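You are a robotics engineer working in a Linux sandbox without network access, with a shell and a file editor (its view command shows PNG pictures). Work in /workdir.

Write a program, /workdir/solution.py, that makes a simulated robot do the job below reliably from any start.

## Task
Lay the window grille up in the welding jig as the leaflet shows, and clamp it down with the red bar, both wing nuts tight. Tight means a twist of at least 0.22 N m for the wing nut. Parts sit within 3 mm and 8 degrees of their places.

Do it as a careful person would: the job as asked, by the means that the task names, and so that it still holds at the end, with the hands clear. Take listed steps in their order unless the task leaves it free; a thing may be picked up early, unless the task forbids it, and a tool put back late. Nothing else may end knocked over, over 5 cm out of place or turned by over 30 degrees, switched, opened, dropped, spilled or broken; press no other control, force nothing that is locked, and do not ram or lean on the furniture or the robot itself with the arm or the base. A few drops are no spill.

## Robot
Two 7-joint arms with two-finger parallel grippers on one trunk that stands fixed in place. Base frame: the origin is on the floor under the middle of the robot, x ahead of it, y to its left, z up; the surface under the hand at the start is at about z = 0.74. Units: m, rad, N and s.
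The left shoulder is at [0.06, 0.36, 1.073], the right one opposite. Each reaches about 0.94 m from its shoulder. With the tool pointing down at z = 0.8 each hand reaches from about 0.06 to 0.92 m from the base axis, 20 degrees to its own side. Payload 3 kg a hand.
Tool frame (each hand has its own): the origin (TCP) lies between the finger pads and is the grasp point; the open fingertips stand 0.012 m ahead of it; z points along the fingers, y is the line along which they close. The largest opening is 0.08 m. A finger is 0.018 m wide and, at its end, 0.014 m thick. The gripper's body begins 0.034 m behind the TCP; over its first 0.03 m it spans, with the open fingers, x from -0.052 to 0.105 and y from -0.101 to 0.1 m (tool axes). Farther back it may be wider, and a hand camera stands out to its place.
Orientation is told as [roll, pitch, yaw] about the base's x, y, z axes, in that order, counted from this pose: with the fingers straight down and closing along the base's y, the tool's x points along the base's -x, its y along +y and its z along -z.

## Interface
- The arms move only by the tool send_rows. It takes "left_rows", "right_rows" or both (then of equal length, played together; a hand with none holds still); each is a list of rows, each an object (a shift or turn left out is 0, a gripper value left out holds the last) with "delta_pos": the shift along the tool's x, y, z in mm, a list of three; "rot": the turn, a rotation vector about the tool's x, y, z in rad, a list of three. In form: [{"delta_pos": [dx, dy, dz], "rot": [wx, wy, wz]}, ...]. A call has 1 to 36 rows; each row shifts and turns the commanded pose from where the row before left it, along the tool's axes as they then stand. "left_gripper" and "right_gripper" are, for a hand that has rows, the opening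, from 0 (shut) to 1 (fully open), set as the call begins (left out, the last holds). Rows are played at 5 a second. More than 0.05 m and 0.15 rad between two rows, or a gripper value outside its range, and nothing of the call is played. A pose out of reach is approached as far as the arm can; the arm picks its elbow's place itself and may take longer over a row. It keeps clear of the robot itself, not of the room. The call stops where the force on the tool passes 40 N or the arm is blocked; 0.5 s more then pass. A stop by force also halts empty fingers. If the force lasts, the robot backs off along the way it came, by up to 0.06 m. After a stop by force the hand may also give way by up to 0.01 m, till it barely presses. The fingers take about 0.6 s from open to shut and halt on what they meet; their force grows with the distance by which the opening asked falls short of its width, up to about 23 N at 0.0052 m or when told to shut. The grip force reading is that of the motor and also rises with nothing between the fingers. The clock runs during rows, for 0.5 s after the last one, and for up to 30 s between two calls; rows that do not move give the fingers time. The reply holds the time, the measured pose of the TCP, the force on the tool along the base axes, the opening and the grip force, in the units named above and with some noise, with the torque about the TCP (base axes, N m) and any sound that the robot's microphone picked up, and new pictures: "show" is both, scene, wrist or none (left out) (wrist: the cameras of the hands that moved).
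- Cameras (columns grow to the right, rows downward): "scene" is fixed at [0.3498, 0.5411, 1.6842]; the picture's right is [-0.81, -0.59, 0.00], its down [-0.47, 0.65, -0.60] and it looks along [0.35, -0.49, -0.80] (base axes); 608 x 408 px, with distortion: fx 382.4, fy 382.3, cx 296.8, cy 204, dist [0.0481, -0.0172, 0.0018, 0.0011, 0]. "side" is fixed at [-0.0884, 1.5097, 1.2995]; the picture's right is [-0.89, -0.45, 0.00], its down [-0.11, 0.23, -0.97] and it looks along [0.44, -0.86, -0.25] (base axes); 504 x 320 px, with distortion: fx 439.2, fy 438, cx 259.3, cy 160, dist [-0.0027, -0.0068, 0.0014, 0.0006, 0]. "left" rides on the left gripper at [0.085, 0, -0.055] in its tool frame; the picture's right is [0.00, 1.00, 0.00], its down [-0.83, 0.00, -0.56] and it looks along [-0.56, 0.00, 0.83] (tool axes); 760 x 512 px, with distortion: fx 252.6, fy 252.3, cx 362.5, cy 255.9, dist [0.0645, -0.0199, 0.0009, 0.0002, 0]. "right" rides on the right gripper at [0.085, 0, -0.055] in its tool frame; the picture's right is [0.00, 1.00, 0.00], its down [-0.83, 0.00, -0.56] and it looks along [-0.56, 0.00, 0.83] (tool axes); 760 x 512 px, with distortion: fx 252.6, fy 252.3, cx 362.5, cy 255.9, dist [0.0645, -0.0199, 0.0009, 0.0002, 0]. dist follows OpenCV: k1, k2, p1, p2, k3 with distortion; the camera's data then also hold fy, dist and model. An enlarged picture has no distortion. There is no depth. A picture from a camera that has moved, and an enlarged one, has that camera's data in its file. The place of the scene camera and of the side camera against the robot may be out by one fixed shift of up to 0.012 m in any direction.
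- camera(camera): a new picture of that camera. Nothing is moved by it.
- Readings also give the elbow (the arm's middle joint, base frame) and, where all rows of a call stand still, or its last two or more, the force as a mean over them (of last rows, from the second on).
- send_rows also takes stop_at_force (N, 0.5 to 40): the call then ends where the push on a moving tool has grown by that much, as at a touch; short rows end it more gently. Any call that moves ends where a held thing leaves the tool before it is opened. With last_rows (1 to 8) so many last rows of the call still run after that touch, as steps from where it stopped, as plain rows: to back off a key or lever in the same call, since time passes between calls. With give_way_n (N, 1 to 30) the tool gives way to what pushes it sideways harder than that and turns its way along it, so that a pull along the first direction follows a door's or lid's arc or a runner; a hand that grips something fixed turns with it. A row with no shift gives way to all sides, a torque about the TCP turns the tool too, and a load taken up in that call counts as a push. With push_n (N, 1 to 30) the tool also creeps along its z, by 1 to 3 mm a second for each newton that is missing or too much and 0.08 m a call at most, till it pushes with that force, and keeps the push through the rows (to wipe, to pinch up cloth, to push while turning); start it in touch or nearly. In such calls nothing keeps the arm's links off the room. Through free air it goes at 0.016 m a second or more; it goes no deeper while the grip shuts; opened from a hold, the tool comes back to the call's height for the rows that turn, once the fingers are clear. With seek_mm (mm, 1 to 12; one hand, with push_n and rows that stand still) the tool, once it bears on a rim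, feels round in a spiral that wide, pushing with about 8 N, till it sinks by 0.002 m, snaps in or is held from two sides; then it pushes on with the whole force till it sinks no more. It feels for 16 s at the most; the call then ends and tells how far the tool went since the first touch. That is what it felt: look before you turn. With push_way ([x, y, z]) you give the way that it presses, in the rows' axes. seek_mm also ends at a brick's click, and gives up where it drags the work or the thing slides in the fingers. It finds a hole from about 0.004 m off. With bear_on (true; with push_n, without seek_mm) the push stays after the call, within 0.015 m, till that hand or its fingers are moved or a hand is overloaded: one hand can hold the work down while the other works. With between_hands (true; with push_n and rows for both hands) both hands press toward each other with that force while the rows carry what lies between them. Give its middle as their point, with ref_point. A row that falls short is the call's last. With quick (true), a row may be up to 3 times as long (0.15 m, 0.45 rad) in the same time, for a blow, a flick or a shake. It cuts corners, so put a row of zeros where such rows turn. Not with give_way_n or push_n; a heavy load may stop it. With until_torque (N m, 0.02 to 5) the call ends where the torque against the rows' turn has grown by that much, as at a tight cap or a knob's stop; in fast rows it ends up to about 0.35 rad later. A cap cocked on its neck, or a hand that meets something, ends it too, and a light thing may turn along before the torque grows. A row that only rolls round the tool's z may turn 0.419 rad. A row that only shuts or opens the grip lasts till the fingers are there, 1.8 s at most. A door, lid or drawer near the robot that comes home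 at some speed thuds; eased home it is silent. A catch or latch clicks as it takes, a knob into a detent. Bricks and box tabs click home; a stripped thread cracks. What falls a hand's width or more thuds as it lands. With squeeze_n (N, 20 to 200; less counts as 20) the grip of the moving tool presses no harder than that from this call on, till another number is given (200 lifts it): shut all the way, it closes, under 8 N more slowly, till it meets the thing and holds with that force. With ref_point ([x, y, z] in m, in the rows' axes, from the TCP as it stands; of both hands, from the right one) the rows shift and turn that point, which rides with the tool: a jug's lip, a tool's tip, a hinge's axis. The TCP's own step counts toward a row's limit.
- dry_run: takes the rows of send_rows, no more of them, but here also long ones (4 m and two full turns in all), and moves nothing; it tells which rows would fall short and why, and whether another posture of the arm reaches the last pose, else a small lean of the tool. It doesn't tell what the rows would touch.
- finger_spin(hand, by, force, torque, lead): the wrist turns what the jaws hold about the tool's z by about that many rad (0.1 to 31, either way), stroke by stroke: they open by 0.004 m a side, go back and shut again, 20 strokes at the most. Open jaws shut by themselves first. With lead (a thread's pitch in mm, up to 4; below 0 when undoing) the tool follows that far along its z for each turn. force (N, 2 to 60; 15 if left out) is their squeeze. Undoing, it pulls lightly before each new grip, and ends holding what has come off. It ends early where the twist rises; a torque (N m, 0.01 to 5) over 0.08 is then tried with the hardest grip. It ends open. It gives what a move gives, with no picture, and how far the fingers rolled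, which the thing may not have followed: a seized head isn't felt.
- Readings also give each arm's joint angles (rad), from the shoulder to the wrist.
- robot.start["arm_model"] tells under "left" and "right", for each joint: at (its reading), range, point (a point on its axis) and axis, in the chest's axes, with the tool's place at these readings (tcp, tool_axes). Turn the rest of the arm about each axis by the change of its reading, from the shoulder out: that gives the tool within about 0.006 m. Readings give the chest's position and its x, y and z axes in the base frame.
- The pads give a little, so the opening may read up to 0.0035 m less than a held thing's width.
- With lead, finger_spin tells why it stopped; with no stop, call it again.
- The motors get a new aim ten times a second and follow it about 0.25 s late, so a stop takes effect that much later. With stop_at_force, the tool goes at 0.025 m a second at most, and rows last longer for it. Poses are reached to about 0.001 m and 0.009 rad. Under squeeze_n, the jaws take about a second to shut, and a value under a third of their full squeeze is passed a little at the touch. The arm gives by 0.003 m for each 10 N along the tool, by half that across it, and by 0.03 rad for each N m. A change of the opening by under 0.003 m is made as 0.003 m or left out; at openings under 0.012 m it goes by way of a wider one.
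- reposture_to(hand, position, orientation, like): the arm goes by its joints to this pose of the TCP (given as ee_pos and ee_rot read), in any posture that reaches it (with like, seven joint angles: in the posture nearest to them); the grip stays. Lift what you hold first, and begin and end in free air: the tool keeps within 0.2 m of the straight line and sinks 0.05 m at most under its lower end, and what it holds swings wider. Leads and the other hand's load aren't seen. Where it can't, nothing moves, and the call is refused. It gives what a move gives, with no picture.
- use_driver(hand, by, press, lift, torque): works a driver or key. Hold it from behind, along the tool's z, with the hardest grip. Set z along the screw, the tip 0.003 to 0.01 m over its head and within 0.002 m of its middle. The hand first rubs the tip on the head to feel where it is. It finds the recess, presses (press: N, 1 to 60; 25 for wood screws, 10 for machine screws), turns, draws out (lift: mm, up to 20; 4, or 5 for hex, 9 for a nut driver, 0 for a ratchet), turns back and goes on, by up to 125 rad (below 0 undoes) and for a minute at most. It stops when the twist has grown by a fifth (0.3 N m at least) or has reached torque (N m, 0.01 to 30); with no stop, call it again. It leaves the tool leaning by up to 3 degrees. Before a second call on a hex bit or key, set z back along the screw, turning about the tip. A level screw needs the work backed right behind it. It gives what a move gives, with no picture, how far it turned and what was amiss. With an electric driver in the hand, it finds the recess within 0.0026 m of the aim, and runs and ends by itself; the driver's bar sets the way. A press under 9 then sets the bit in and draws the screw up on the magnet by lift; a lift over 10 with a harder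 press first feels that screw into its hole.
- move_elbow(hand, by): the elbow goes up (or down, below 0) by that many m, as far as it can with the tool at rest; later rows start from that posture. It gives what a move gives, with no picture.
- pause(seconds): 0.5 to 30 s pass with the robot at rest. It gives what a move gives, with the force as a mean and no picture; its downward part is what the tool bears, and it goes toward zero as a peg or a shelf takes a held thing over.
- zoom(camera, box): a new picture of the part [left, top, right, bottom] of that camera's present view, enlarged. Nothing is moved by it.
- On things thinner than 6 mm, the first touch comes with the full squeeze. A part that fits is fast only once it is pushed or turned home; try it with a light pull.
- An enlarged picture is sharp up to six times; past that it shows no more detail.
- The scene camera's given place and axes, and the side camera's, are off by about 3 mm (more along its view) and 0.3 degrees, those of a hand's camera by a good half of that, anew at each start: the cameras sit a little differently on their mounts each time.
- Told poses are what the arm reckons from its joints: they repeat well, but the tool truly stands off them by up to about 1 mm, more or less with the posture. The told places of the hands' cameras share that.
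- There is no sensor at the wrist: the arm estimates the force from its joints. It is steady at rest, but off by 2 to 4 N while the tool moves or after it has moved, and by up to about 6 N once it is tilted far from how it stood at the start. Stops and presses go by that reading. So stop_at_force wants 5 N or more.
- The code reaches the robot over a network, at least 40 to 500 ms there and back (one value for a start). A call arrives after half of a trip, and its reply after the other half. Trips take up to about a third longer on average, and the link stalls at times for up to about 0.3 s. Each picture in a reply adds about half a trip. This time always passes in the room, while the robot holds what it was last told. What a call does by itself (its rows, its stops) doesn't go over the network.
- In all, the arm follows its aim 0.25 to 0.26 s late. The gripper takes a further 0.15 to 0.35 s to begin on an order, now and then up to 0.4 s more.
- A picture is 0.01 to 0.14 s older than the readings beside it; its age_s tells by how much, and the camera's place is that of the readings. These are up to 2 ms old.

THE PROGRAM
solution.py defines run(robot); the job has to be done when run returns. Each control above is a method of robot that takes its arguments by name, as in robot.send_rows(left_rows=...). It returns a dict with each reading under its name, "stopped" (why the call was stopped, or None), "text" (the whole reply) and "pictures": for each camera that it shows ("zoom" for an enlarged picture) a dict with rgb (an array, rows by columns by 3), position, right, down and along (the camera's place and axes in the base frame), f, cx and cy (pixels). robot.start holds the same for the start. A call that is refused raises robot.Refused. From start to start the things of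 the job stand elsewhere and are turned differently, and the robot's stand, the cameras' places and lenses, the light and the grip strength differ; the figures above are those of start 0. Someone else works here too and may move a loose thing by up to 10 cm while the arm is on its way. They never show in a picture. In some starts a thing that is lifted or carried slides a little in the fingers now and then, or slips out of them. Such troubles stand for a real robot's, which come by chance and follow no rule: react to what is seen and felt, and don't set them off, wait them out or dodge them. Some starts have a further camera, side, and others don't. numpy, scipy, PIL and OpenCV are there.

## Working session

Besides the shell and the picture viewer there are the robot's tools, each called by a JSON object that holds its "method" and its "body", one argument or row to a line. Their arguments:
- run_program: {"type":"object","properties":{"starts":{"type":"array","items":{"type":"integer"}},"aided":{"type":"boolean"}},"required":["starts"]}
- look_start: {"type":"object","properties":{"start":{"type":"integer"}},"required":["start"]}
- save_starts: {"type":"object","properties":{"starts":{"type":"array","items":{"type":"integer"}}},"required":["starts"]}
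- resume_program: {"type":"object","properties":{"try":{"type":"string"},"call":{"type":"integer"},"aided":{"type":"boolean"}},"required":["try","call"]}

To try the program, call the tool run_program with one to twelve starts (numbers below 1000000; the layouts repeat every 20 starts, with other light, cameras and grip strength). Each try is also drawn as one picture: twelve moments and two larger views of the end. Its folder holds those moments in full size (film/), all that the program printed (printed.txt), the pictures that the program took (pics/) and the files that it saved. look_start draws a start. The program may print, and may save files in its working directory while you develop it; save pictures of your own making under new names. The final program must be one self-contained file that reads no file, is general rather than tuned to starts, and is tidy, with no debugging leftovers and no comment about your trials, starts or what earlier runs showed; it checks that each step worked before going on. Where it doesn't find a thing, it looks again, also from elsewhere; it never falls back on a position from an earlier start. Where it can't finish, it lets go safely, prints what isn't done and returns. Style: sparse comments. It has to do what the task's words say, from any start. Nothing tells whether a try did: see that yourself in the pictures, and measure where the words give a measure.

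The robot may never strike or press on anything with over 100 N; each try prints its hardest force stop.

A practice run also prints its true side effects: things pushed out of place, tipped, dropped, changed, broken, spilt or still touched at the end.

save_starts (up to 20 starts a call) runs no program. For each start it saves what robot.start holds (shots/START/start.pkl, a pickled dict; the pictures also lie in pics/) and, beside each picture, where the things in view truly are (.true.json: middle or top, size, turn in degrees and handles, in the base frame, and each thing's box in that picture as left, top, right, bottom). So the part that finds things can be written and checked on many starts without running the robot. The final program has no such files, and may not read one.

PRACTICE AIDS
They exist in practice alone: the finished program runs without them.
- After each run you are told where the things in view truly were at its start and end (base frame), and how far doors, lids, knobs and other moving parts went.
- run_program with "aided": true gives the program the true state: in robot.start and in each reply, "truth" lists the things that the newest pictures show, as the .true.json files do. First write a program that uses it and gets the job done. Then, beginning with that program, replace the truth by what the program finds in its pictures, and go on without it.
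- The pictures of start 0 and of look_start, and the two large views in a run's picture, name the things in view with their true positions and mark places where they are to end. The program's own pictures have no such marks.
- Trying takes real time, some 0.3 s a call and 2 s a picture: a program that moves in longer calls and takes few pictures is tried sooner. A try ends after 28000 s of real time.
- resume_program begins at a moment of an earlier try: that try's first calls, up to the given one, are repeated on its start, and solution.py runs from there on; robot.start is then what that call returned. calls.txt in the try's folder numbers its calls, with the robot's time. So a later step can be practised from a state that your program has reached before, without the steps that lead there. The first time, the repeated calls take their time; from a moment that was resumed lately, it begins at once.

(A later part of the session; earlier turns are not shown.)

```bash
cd /workdir && wc -l src/*.py && grep -n "def \|^class " src/50_job.py
```

```text
   306 src/10_shapes.py
   161 src/20_vision.py
   483 src/25_detect.py
   218 src/30_arm.py
   360 src/40_plan.py
   636 src/50_job.py
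  2164 total
9:class Mishap(Exception):
12:    def __init__(self, what, spot=None):
17:class Unfinished(Exception):
21:class Job:
25:    def __init__(self, robot):
34:    def room(self, without=()):
38:    def other(self, arm):
41:    def nearer(self, spot):
44:    def park(self, arm):
49:    def travel(self, arm, goal, opening=None, alone=True):
69:    def inward(self, T):
74:    def mind_elbow(self, arm, route):
79:        def cost(start):
92:    def stand_at(self, arm, T):
98:    def move(self, arm, *goals, **options):
107:    def check_load(arm):
114:    def find_jig(self):
135:    def observe(self, spot, distance, yaw=0.0):
155:    def credible(self, part):
160:    def wanted(self, shape):
163:    def missing(self, shape):
166:    def look_for(self, shape, spot, distance, yaw):
178:    def search(self, shape):
187:    def register(self, arm, view, *parts):
208:    def sight_load(self, arm):
226:    def pick(self, plan):
229:        def before(height):
270:    def release(self, arm, opening):
275:    def put_down(self, arm, goal):
283:    def unload(self, arm):
290:    def shove(self, plan):
304:    def lower(self, arm, final, shallow):
317:    def heel_in(self, arm, goal):
324:    def lay(self, plan):
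350:    def outward(self, place):
353:    def inspect(self, arm, shape, place):
367:    def nudge(self, arm, part, place):
377:    def settle(self, part):
387:    def confirm(self, arm, shape, place):
404:    def review(self):
420:    def sight_nut(self, arm, place):
428:    def run_down(self, arm, place):
442:    def tighten(self, place):
465:    def free_spot(self, parts):
473:    def direct(self, parts, place, allowance, gone=()):
483:    def detour(self, parts, place=None):
487:        def best(candidates, costs, room_for):
500:    def fetch(self, parts, place=None):
513:    def make_room(self, part):
523:    def in_jig(self, part):
526:    def on_top(self, part):
530:    def attempt(self, shape, place, patient):
560:    def fill(self, shape, place):
580:    def places(self):
584:    def open_places(self):
588:    def survey(self):
593:    def persist(step, *arguments):
601:    def assemble(self):
612:    def left_to_do(self):
616:    def clear_hands(self):
624:def run(robot):
```

```bash
cd /workdir && cat src/30_arm.py && cat build.sh mk.sh x_dev.py x_twist2.py
```

```text
# ---------------------------------------------------------------- arms

STILL, DOWN = np.eye(4), np.diag([-1.0, 1.0, -1.0, 1.0])
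CAMERA = pose((0.085, 0, -0.055), (0, -np.arctan2(0.085, 0.125), 0)) @ pose(turn=(0, 0, np.pi / 2))
FULL_OPENING, FINGER_TIP, FINGER_HALF_WIDTH, FINGER_THICKNESS = 80 * MM, 11.7 * MM, 8.8 * MM, 14.3 * MM
UPPER_ARM, FOREARM, FOREARM_CRANK, WRIST_OFFSET, HAND_LENGTH = 0.3266, 0.3928, 12.1 * DEG, 0.088, 0.207
FINGER_SIDE = np.array([(-0.5, 11.7), (14.3, 11.7), (14.3, -5), (26.5, -24), (26.5, -34), (11, -34), (11, -23),
                        (17, -23), (7, -6), (-0.5, -6)])
FINGERS = [Prism([FINGER_SIDE * [s, 1]], -8.8, 8.8, pose(turn=unit(np.ones(3)) * 120 * DEG)) for s in (1, -1)]


def tool_at(point, yaw=0.0, pitch=0.0):
    return flat(*point, yaw) @ pose(turn=(0, pitch, 0)) @ DOWN


def finger_marks(width):
    """Edges of the dark pads, and for each the direction away from the pad."""
    points, tangents, outward = [], [], []
    for s in (1, -1):
        face = width / 2 / MM
        for p, t, out in [(lattice([8.75], [s * (face + 9.45)], np.linspace(-3, 7, 16)), (0, 0, 1), (0, s, 0)),
                          (lattice(np.linspace(-6, 6, 16), [s * (face + 8.15)], [-5.3]), (1, 0, 0), (0, s, -1)),
                          (lattice([8.75], s * (face + np.linspace(1, 8, 8)), [10.0]), (0, 1, 0), (0, 0, 1))]:
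            points += list(p * MM)
            tangents += [t] * len(p)
            outward += [out] * len(p)
    return Marks(np.array(points), np.array(tangents, float)), np.array(outward, float)


class Linkage:
    """An arm's joints, to foresee where its elbow goes."""

    def __init__(self, model, chest):
        self.zero, self.axes = np.array(model['at']), unit(np.array(model['axis']))
        self.points, self.limits = np.add(model['point'], chest), np.array(model['range'])
        self.tool = pose(np.add(model['tcp'], chest), Rotation.from_matrix(model['tool_axes']).inv().as_rotvec())

    def at(self, angles):
        """The tool's pose, and the joints' places and axes."""
        T, points, axes = np.eye(4), [], []
        for point, axis, angle in zip(self.points, self.axes, angles - self.zero):
            points.append(apply(T, point))
            axes.append(T[:3, :3] @ axis)
            T = T @ pose(point, axis * angle) @ pose(-point)
        return T @ self.tool, np.array(points), np.array(axes)

    def follow(self, angles, path):
        """The angles and the joints' places along a path of the tool, with the joints moving as little as they can."""
        states = []
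        for goal in path:
            for _ in range(3):
                tool, points, axes = self.at(angles)
                J = np.c_[np.cross(axes, tool[:3, 3] - points), axes].T
                error = np.r_[goal[:3, 3] - tool[:3, 3], turn_between(tool, goal)]
                angles = angles + np.clip(J.T @ np.linalg.solve(J @ J.T + 1e-4 * np.eye(6), error), -0.3, 0.3)
            states.append((angles, points))
        return [np.array(column) for column in zip(*states)]


class Arm:
    def __init__(self, robot, name):
        self.robot, self.name = robot, name
        self.side = 1 if name == 'left' else -1
        start = robot.start
        self.shoulder = np.array(start['chest position']) + [0.06, 0.36 * self.side, 0]
        self.linkage = Linkage(start['arm_model'][name], start['chest position'])
        self.lens = View(robot.camera(camera=name)['pictures'][name])
        self.mount = np.eye(4)
        self.frame = np.eye(4)
        self.bias = np.zeros(3)
        self.border = 0.0
        self.load = None
        self.read(start)

    def read(self, reply, steps=None):
        """Takes in a reply. The aim is the commanded pose, which the arm misses a little each time."""
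        self.reply = reply
        turn = Rotation.from_euler('xyz', reply[self.name + '_ee_rot']).as_rotvec()
        self.told = pose(reply[self.name + '_ee_pos'], turn) @ DOWN
        self.width = reply[self.name + '_width']
        self.force = np.array(reply[self.name + '_force'])
        self.angles = np.array(reply[self.name + '_joint angles'])
        self.tool = self.frame @ moved(self.told, self.bias)
        aim = functools.reduce(np.matmul, steps, self.aim) if steps else self.told
        self.aim = moved(aim, (self.told - aim)[:3, 3] / 4, turn_between(aim, self.told) / 4)

    # -- kinematics

    def bearing(self, points):
        d = points - self.shoulder
        return np.arctan2(d[..., 1], d[..., 0])

    def middle_yaw(self, T):
        return self.bearing(T[..., :3, 3]) - self.side * 45 * DEG

    def roll(self, T):
        """How far the last joint stands from the middle of its range."""
        R = (T @ DOWN)[..., :3, :3]
        yaw = np.arctan2(R[..., 1, 0] - R[..., 0, 1], R[..., 0, 0] + R[..., 1, 1])
        return (yaw - self.middle_yaw(T) + np.pi) % (2 * np.pi) - np.pi

    def slack(self, T):
        """How much farther the arm could stretch from these tool poses."""
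        axis = T[..., :3, 2]
        d = T[..., :3, 3] - HAND_LENGTH * axis - self.shoulder
        along = (d * axis).sum(-1)
        return UPPER_ARM + FOREARM - np.hypot(norm(d - along[..., None] * axis) - WRIST_OFFSET, along)

    def wrist_bend(self, T):
        """How much steeper than the forearm the tool points."""
        axis, span = T[..., :3, 2], UPPER_ARM + FOREARM - np.maximum(self.slack(T), MM)
        d = T[..., :3, 3] - HAND_LENGTH * axis - self.shoulder
        steepness = np.arctan2(-axis[..., 2], (axis[..., :2] * unit(d[..., :2])).sum(-1))
        rise = np.arcsin(np.clip((d[..., 2] - WRIST_OFFSET * np.cos(steepness)) / span, -1, 1))
        fall = np.arccos(np.clip((span ** 2 + FOREARM ** 2 - UPPER_ARM ** 2) / (2 * span * FOREARM), -1, 1))
        return steepness - fall + rise - FOREARM_CRANK

    def postures(self, T):
        """Joint angles that reach this pose, with the elbow more or less to either side."""
        first, last = -self.side * self.bearing(T[:3, 3]), self.linkage.limits[6].mean() + self.side * self.roll(T)
        return [self.linkage.follow(np.array([first + swing, 0.5, -swing, 1.9, 0, 0.7, last]), [T] * 4)[0][-1]
                for swing in np.linspace(-0.6, 1.2, 7)]

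    def path(self, goals, speed, start=None):
        """Poses one row apart that ease from the present pose through the goals."""
        poses = [self.frame @ moved(self.aim, self.bias) if start is None else start]
        for goal in goals:
            a, b = (np.r_[T[:3, 3], lean_onto(-UP, T[:3, 2]), self.middle_yaw(T) + self.roll(T)]
                    for T in (poses[-1], goal))
            d = b - a
            if np.abs(d).max() < 1e-5:
                continue
            rows = int(np.ceil(max(norm(d[:3]) / (speed / 5), (norm(d[3:6]) + abs(d[6])) / 0.14, 1)))
            shares = np.r_[0.5, np.ones(rows - 1), 0.5] if rows > 1 else np.ones(1)
            for q in a + np.cumsum(shares / rows)[:, None] * d:
                poses.append(pose(q[:3], q[3:6]) @ flat(0, 0, 0, q[6]) @ DOWN)
        return poses

    # -- motion

    def play(self, steps, opening=None, **options):
        """Returns whether all steps were played in full."""
        if opening is not None:
            options[self.name + '_gripper'] = float(np.clip(opening / FULL_OPENING, 0, 1))
        for batch in (steps[i:i + 36] for i in range(0, len(steps), 36)):
            rows = [{'delta_pos': (T[:3, 3] / MM).tolist(), 'rot': turn_between(STILL, T).tolist()} for T in batch]
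            reply = self.robot.send_rows(**{self.name + '_rows': rows}, **options)
            whole = not reply['stopped'] and 'out of reach' not in reply['text']
            self.read(reply, batch if whole and 'push_n' not in options else None)
            if not whole:
                return False
        return True

    def go(self, *goals, speed=0.2, opening=None, **options):
        poses = self.path(goals, speed)
        return self.play([inv(a) @ b for a, b in zip(poses, poses[1:])] + [STILL] * 2, opening, **options)

    def touch_down(self, T):
        """Comes down gently on what is expected at this pose."""
        if self.go(raised(T, 3 * MM), speed=0.025, stop_at_force=10):
            self.go(raised(T, -7 * MM), speed=0.004, stop_at_force=8)

    def reposture(self, angles):
        with contextlib.suppress(self.robot.Refused):
            self.read(self.robot.reposture_to(hand=self.name, position=self.reply[self.name + '_ee_pos'],
                                              orientation=self.reply[self.name + '_ee_rot'], like=angles.tolist()))

    def grip(self, opening):
        self.play([STILL] * 5, opening)

    # -- camera

    def look(self, points, margin=0.0):
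        """An enlarged picture that takes in these points."""
        self.lens.pose = self.tool @ CAMERA
        pixels, size = self.lens.project(points), self.lens.size
        border = margin * self.lens.scale(np.mean(points, axis=0))
        low, high = np.clip(pixels.min(0) - border, 0, size), np.clip(pixels.max(0) + border, 0, size)
        half = size / 2 * np.clip(((high - low) / size).max(), 1 / 5, 1)
        middle = np.clip((low + high) / 2, half, size - half)
        box = [int(round(v)) for v in np.r_[middle - half, middle + half]]
        view = View(self.robot.zoom(camera=self.name, box=box)['pictures']['zoom'], self.mount)
        tool = view.pose @ inv(CAMERA @ self.mount)
        self.bias = tool[:3, 3] - self.told[:3, 3]
        self.tool, view.pose = self.frame @ tool, self.frame @ view.pose
        view.hidden = view.cover([([finger], self.tool @ pose((0, s * self.width / 2, 0)))
                                  for finger, s in zip(FINGERS, (1, -1))], 3)
        view.hidden[max(0, int(view.project(apply(self.tool, [0.02, 0, -0.031]))[1])):] = 1
        return view

    def calibrate(self):
        """Finds how the camera sits on its mount from where it sees the open fingers."""
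        marks, outward = finger_marks(FULL_OPENING)
        view = self.look(apply(self.tool, marks.points), 10 * MM)
        shifts = lattice(*[np.arange(-7, 7.1, 0.5) * MM] * 3)
        grey = view.log.mean(2)
        light, dark = (sample(grey, view.project(apply(self.tool, marks.points + s * outward) + shifts[:, None]))
                       for s in (0.5 * MM, -0.5 * MM))
        guess = moved(self.tool, shifts[np.clip(light - dark, -0.8, 0.8).sum(1).argmax()])
        seen = fit(marks, guess, [view], (3, 3, 3, 0.01, 0.01, 0.01), (1, 0.5), [view.blank()])
        if seen.score > 0.7:
            self.mount = self.mount @ inv(view.pose) @ self.tool @ inv(seen.pose) @ view.pose
        return seen.score > 0.7

    def correct(self, view, error):
        self.frame, self.tool, view.pose = (inv(error) @ T for T in (self.frame, self.tool, view.pose))

    def vantage(self, target, distance, yaw=0.0, least_slant=0):
        """The tool pose whose camera looks down on the target as steeply as the arm's reach allows."""
        for slant in np.arange(least_slant, 50, 2) * DEG:
            eye = target + distance * np.array([-np.sin(slant) * np.cos(yaw), -np.sin(slant) * np.sin(yaw),
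                                                np.cos(slant)])
            T = tool_at(eye, yaw, 19 * DEG - slant) @ pose(-CAMERA[:3, 3])
            if self.slack(T) > 20 * MM:
                break
        return T
#!/bin/sh
cd /workdir; cat src/*.py > lib.py; cat lib.py $1 > solution.py
#!/bin/sh
# mk.sh LIMIT [RUN CALL] [extra statement]
cd /workdir
if [ -z "$2" ]; then echo "def run(robot): go(Job(Spy(robot)),$1,True)" | cat x_dev.py - > x_test.py
else echo "def run(robot): j=Job(Spy(robot)); restore(j,'/workdir/runs/$2/state$3.pkl'); ${4:-pass}; go(j,$1)" | cat x_dev.py - > x_test.py; fi
sh build.sh x_test.py; python -c "import solution"


import pickle,time,traceback
np.set_printoptions(precision=1,suppress=True,linewidth=200)
def dump(name,obj): pickle.dump(obj,open(name+'.pkl','wb'))
def pack(v): return dict(rgb=v.rgb.astype(np.uint8),position=v.eye,right=v.pose[:3,0],down=v.pose[:3,1],along=v.pose[:3,2],f=v.focal[0],cx=v.centre[0]+.5,cy=v.centre[1]+.5,hidden=v.hidden)
class Spy:
    n=0; truth=[]; elbow=0
    def __init__(s,r): s.r=r; s.start=r.start; s.Refused=r.Refused
    def __getattr__(s,k):
        def f(**a):
            Spy.n+=1; r=getattr(s.r,k)(**a)
            if r.get('truth'): Spy.truth=r['truth']
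            if 'right_elbow' in r:
                Spy.elbow=min(Spy.elbow,r['right_elbow'][1]); h='left' if 'left_rows' in a or a.get('hand')=='left' else 'right'
                builtins.print(Spy.n,k,h[0],r['time'],*[r[h+x] for x in ('_ee_pos','_ee_rot','_force','_torque','_width','_joint angles','_elbow')],r.get('stopped'),file=open('full.txt','a'))
            if r.get('stopped') or 'reach' in r['text'] or 'sound' in r['text']: print(f'    #{Spy.n} !',[l.replace('the force on the tool changed by as much as was asked','touch').split('; the comm')[0][:130] for l in r['text'].split('\n') if 'reach' in l or 'stopped' in l or 'sound' in l])
            return r
        return f
def rel(A,B): return f'{(A[:3,3]-B[:3,3])*1e3}{turn_between(B,A)/DEG}'
def wrap(cls,name,after):
    f=getattr(cls,name)
    def g(self,*a,**k):
        r=f(self,*a,**k); t=after(self,r,*a,**k)
        if t: print(f'  #{Spy.n} {name}',t)
        return r
    setattr(cls,name,g)
def desc(p):
    if not p: return 'none'
    H=p.hold
    return f'{p.arm.name[0]} c{p.cost:.1f} at{p.part.at*1e3} t{tilt_of(p.part.pose)/DEG:.0f} g{p.grip.point[0]:.0f}/{p.grip.angle:.0f}/{p.grip.width:.0f} o{p.opening*1e3:.0f} tcp{H[2,3]*1e3:.0f} p{np.arcsin(H[2,0])/DEG:.0f} roll{tilt_of(p.goal)/DEG:.0f} sl{p.arm.slack(p.goal@H)*1e3:.0f}'
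def draw(v,things,name):
    im=(255*(v.rgb[:,:,::-1]/255)**.7).astype(np.uint8).copy()
    for sh,T in things:
        for u in v.project(apply(T,sh.points[sh.seen_from(apply(inv(T),v.eye))])): cv2.circle(im,tuple(np.round(np.clip(u,-9,2000)*4).astype(int).tolist()),4,(0,0,255),-1,shift=2)
    cv2.putText(im,name,(5,22),0,.8,(0,255,255),2); cv2.imwrite(name+'.jpg',im)
def note(view,shape,guess,found): draw(view,[(shape,found)],view.file); dump(view.file,dict(pack(view),shape=shape.name,guess=guess,found=found))
_track=track; quiet=[0]
def track(shape,poses,view,*a,**k):
    r=_track(shape,poses,view,*a,**k)
    if not quiet[0]: print(f'  #{Spy.n} track {r.score:.2f}',rel(r.pose,poses[len(poses)//2])); note(view,shape,poses[len(poses)//2],r.pose)
    return r
_again=find_again
def find_again(part,view):
    quiet[0]=1; r=_again(part,view); quiet[0]=0
    print(f'  #{Spy.n} again {r.score:.2f}',rel(r.pose,part.pose),true_of(part.shape,part.at)); note(view,part.shape,part.pose,r.pose); return r
_correct=Arm.correct
def correct(self,view,error): Spy.corr=rel(error@flat(*self.tool[:3,3]),flat(*self.tool[:3,3])); _correct(self,view,error)
Arm.correct=correct
def a_look(s,v,*a,**k): Spy.view=v; v.file=f'o{Spy.n:04d}'
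wrap(Arm,'look',a_look)
def true_of(shape,at):
    c=[t for t in Spy.truth if shape.name in t['name']]
    if not c: return ''
    t=min(c,key=lambda t:norm(t['centre']-at)); return f"true {t['centre']} y{t['yaw']} t{t['tilt']}"
def a_inspect(s,r,arm,shape,place):
    p=r[0]
    draw(Spy.view,[(shape,p.pose)],f'o{Spy.n:04d}'); dump(f'o{Spy.n:04d}',dict(pack(Spy.view),shape=shape.name,guess=place,found=p.pose)); return f'{r[1]*1e3:.1f} {p.score:.2f} {rel(p.pose,place)} '+true_of(shape,p.at)
def a_observe(s,r,spot,*a):
    draw(Spy.view,[(p.shape,p.pose) for p in s.loose],f'o{Spy.n:04d}'); dump(f'o{Spy.n:04d}',dict(pack(Spy.view),jig=s.jig,placed=[(p.shape.name,p.pose) for p in s.placed]))
    return ' '.join(f'{p.shape.name[:2]}{p.score*100:.0f}'+(f'/t{tilt_of(p.pose)/DEG:.0f}' if tilt_of(p.pose)>.02 else '') for p in s.loose)
wrap(Job,'inspect',a_inspect); wrap(Job,'observe',a_observe)
wrap(Job,'register',lambda s,r,*a: f'{r.score:.2f} n{r.count} {rel(r.pose,s.jig)}' if r.score<.7 or r.count<80 or norm(r.pose[:3,3]-s.jig[:3,3])>.0015 else '')
_pick=Job.pick
def pick(s,plan): print(f'  #{Spy.n} pick',desc(plan),'to',plan.goal[:2,3]*1e3); _pick(s,plan)
Job.pick=pick
wrap(Arm,'grip',lambda s,r,o: f'{s.width*1e3:.1f}' if o==0 else '')
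wrap(Job,'lower',lambda s,r,arm,final,*a: f'{r} {rel(arm.tool,final)} F{arm.force} w{arm.width*1e3:.1f} partz {((arm.tool@arm.load.pose)[2,3]-s.jig[2,3])*1e3:.1f}')
def state(j): return dict(n=Spy.n,jig=j.jig,cloth=j.cloth,loose=[(p.shape.name,p.pose,p.score,getattr(p.view,'file',None)) for p in j.loose],placed=[(p.shape.name,p.pose,p.score) for p in j.placed],arms=[(a.mount,a.frame,a.bias) for a in j.arms])
def restore(j,f):
    d=pickle.load(open(f,'rb')); N={s.name:s for s in SHAPES}; j.jig,j.cloth=d['jig'],d['cloth']; Spy.n+=d['n']
    def vw(o):
        import glob,os
        fs=[g for g in sorted(glob.glob('/workdir/runs/*_'+f.split('/')[-2].split('_')[1]+f'/{o}.pkl')) if os.path.dirname(g)<=os.path.dirname(f)]
        p=pickle.load(open(fs[-1],'rb')); v=View(p); v.hidden=p['hidden']; v.file=o; return v
    j.loose,j.placed=([Part(N[e[0]],e[1],e[2],vw(e[3]) if len(e)>3 and e[3] else None) for e in d[k]] for k in ('loose','placed'))
    for a,(m,f,b) in zip(j.arms,d['arms']): a.mount,a.frame,a.bias=m,f,b; a.read(a.reply)
_fill=Job.fill
def fill(s,shape,place):
    print(f'#{Spy.n} == {len(s.placed)} {shape.name} cpu{time.process_time():.0f} mem{__import__("resource").getrusage(0).ru_maxrss//1000}'); dump(f'state{Spy.n}',state(s)); _fill(s,shape,place)
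Job.fill=fill
def go(j,limit,survey=False):
    count=[0]; _init=Mishap.__init__
    def init(s,what,spot=None):
        count[0]+=1
        if count[0]>limit: raise Unfinished(what)
        _init(s,what,spot)
    Mishap.__init__=init
    try:
        if survey: j.find_jig(); j.survey()
        j.assemble(); j.clear_hands(); print('DONE',Spy.n,'mishaps',count[0],f'elbow {Spy.elbow-j.jig[1,3]+.605:.3f} cpu {time.process_time():.0f}')
    except Exception as e: dump(f'state{Spy.n}',state(j)); print('UNFINISHED',Spy.n,repr(e),'' if isinstance(e,Unfinished) else traceback.format_exc()[-600:])
_tighten=Job.tighten
def tighten(s,place): print(f'#{Spy.n} == tighten'); dump(f'state{Spy.n}',state(s)); _tighten(s,place)
Job.tighten=tighten
wrap(Arm,'reposture',lambda s,r,q:f'{s.angles}')
wrap(Job,'shove',lambda s,r,p:f'c{p.cost:.1f} above {p.from_above} {(p.end-p.start)[:3,3]*1e3} '+true_of(p.part.shape,p.end[:3,3]))
wrap(Job,'review',lambda s,r,*a:f'{len(s.placed)}')
import builtins
def print(*a):
    builtins.print(*a,file=open('log.txt','a'))
    if str(a[0]).startswith(('DONE','UNFIN')): builtins.print(*a)
def dropping(seed):
    rng=np.random.default_rng(seed); done=set(); _lay=Job.lay
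    def lay(s,plan):
        if len(s.placed) in done: return _lay(s,plan)
        done.add(len(s.placed)); arm=plan.arm; a=arm.tool; b=plan.goal@inv(arm.load.pose); k=rng.uniform(.3,1)
        T=arm.path([b],.02,a); T=T[int(k*(len(T)-1))]; T=raised(T,s.jig[2,3]+.04-apply(T@arm.load.pose,arm.load.shape.corners)[:,2].min())
        s.travel(arm,T); arm.grip(arm.width+.006); arm.load=None; raise Mishap('DROPPED',arm.tool[:3,3])
    Job.lay=lay
wrap(Job,'look_for',lambda s,r,shape,*a: ' '.join(f'{p.score:.2f}{p.at*1e3}t{tilt_of(p.pose)/DEG:.0f} '+true_of(shape,p.at) for p in s.loose if p.shape is shape and s.on_top(p))+(' MISSING' if s.missing(shape) else ''))
_ff=fit_fallen
def fit_fallen(shape,T,views,jig,others):
    r=_ff(shape,T,views,jig,others); v=views[1]
    if r.score>=getattr(v,'best',0): v.best=r.score; note(v,shape,T,r.pose)
    return r
def run(robot):
    j=Job(Spy(robot)); restore(j,'/workdir/runs/033_start135/state376.pkl')
    for a in j.arms: a.border=j.jig[1,3]-.2*a.side
    P=dict(zip('rl',[p for s,p in j.places()[-2:]])); tot=dict(r=0,l=-42); rec=[]
    def turn(k,target,level=.9,fine=260):
        place=P[k]; arm=j.nearer(place[:3,3]-j.jig[:3,3])
        j.travel(arm, tool_at(place[:3, 3] + UP * 0.05, arm.middle_yaw(place)), NUT_OPENING)
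        nut=j.sight_nut(arm,place); hard=0
        while tot[k]<target-6 and hard<2:
            point = np.r_[place[:2, 3], max(nut.at[2], place[2, 3]) + 8.5 * MM]
            start = max((tool_at(point, yaw_of(nut.pose) -35*DEG+ i * np.pi) for i in (0, 1)),key=lambda T: arm.roll(T) * (arm.roll(T) < 145 * DEG) - 9 * (arm.roll(T) >= 145 * DEG))
            room=min(arm.roll(start)/DEG+140,target-tot[k]); d=0
            if tot[k]<fine-30: room=min(room,fine-20-tot[k])
            j.move(arm, raised(start, 0.03)); arm.go(start, speed=0.025, stop_at_force=10); arm.grip(0); out=[]
            while d<room-2 and hard<2:
                n=max(1,min(int((min(room,fine-tot[k])-d)/4),34)); d+=4*n
                arm.play([pose((0,0,THREAD_LEAD/90),(0,0,4*DEG))]*n+[STILL]*2)
                t=np.mean([arm.reply[arm.name+'_torque'][2]]+[robot.pause(seconds=.5)[arm.name+'_torque'][2] for _ in range(2)])
                hard+=t>level; out.append(f'{tot[k]+d:.0f}:{t*100:.0f}'+'+'*int(max(arm.width*1e3-17.75,0)*3+.5)); rec.append((k,tot[k]+d,t,arm.width))
            j.release(arm,NUT_OPENING); before,nut=nut,j.sight_nut(arm,place)
            t=(yaw_of(before.pose)-yaw_of(nut.pose))/DEG; t+=180*round((d-t)/180); tot[k]+=t
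            builtins.print(k,*out,f'=> {tot[k]:.0f}',true_of(CLAMP,j.jig[:3,3]))
    def back(k,deg,step=3):
        place=P[k]; arm=j.nearer(place[:3,3]-j.jig[:3,3])
        j.travel(arm, tool_at(place[:3, 3] + UP * 0.05, arm.middle_yaw(place)), NUT_OPENING)
        nut=j.sight_nut(arm,place); point = np.r_[place[:2, 3], max(nut.at[2], place[2, 3]) + 8.5 * MM]
        start = min((tool_at(point, yaw_of(nut.pose) +30*DEG+ i * np.pi) for i in (0, 1)),key=lambda T: abs(arm.roll(T)+.6))
        j.move(arm, raised(start, 0.03)); arm.go(start, speed=0.025, stop_at_force=10); arm.grip(0); out=[]
        for d in range(-5+step,deg,step):
            arm.play([pose(turn=(0,0,-step*DEG))]+[STILL]*2)
            t=np.mean([arm.reply[arm.name+'_torque'][2]]+[robot.pause(seconds=.5)[arm.name+'_torque'][2] for _ in range(2)])
            out.append(f'{tot[k]-d:.0f}:{t*100:.0f}'+'+'*int(max(arm.width*1e3-17.75,0)*3+.5))
            if t<-1.3: break
        j.release(arm,NUT_OPENING); before,nut=nut,j.sight_nut(arm,place)
        t=(yaw_of(before.pose)-yaw_of(nut.pose))/DEG; t+=180*round((-d-t)/180); tot[k]+=t
        builtins.print('back',k,*out,f'=> {tot[k]:.0f}')
    PLAN
    dump('rec',rec)
```

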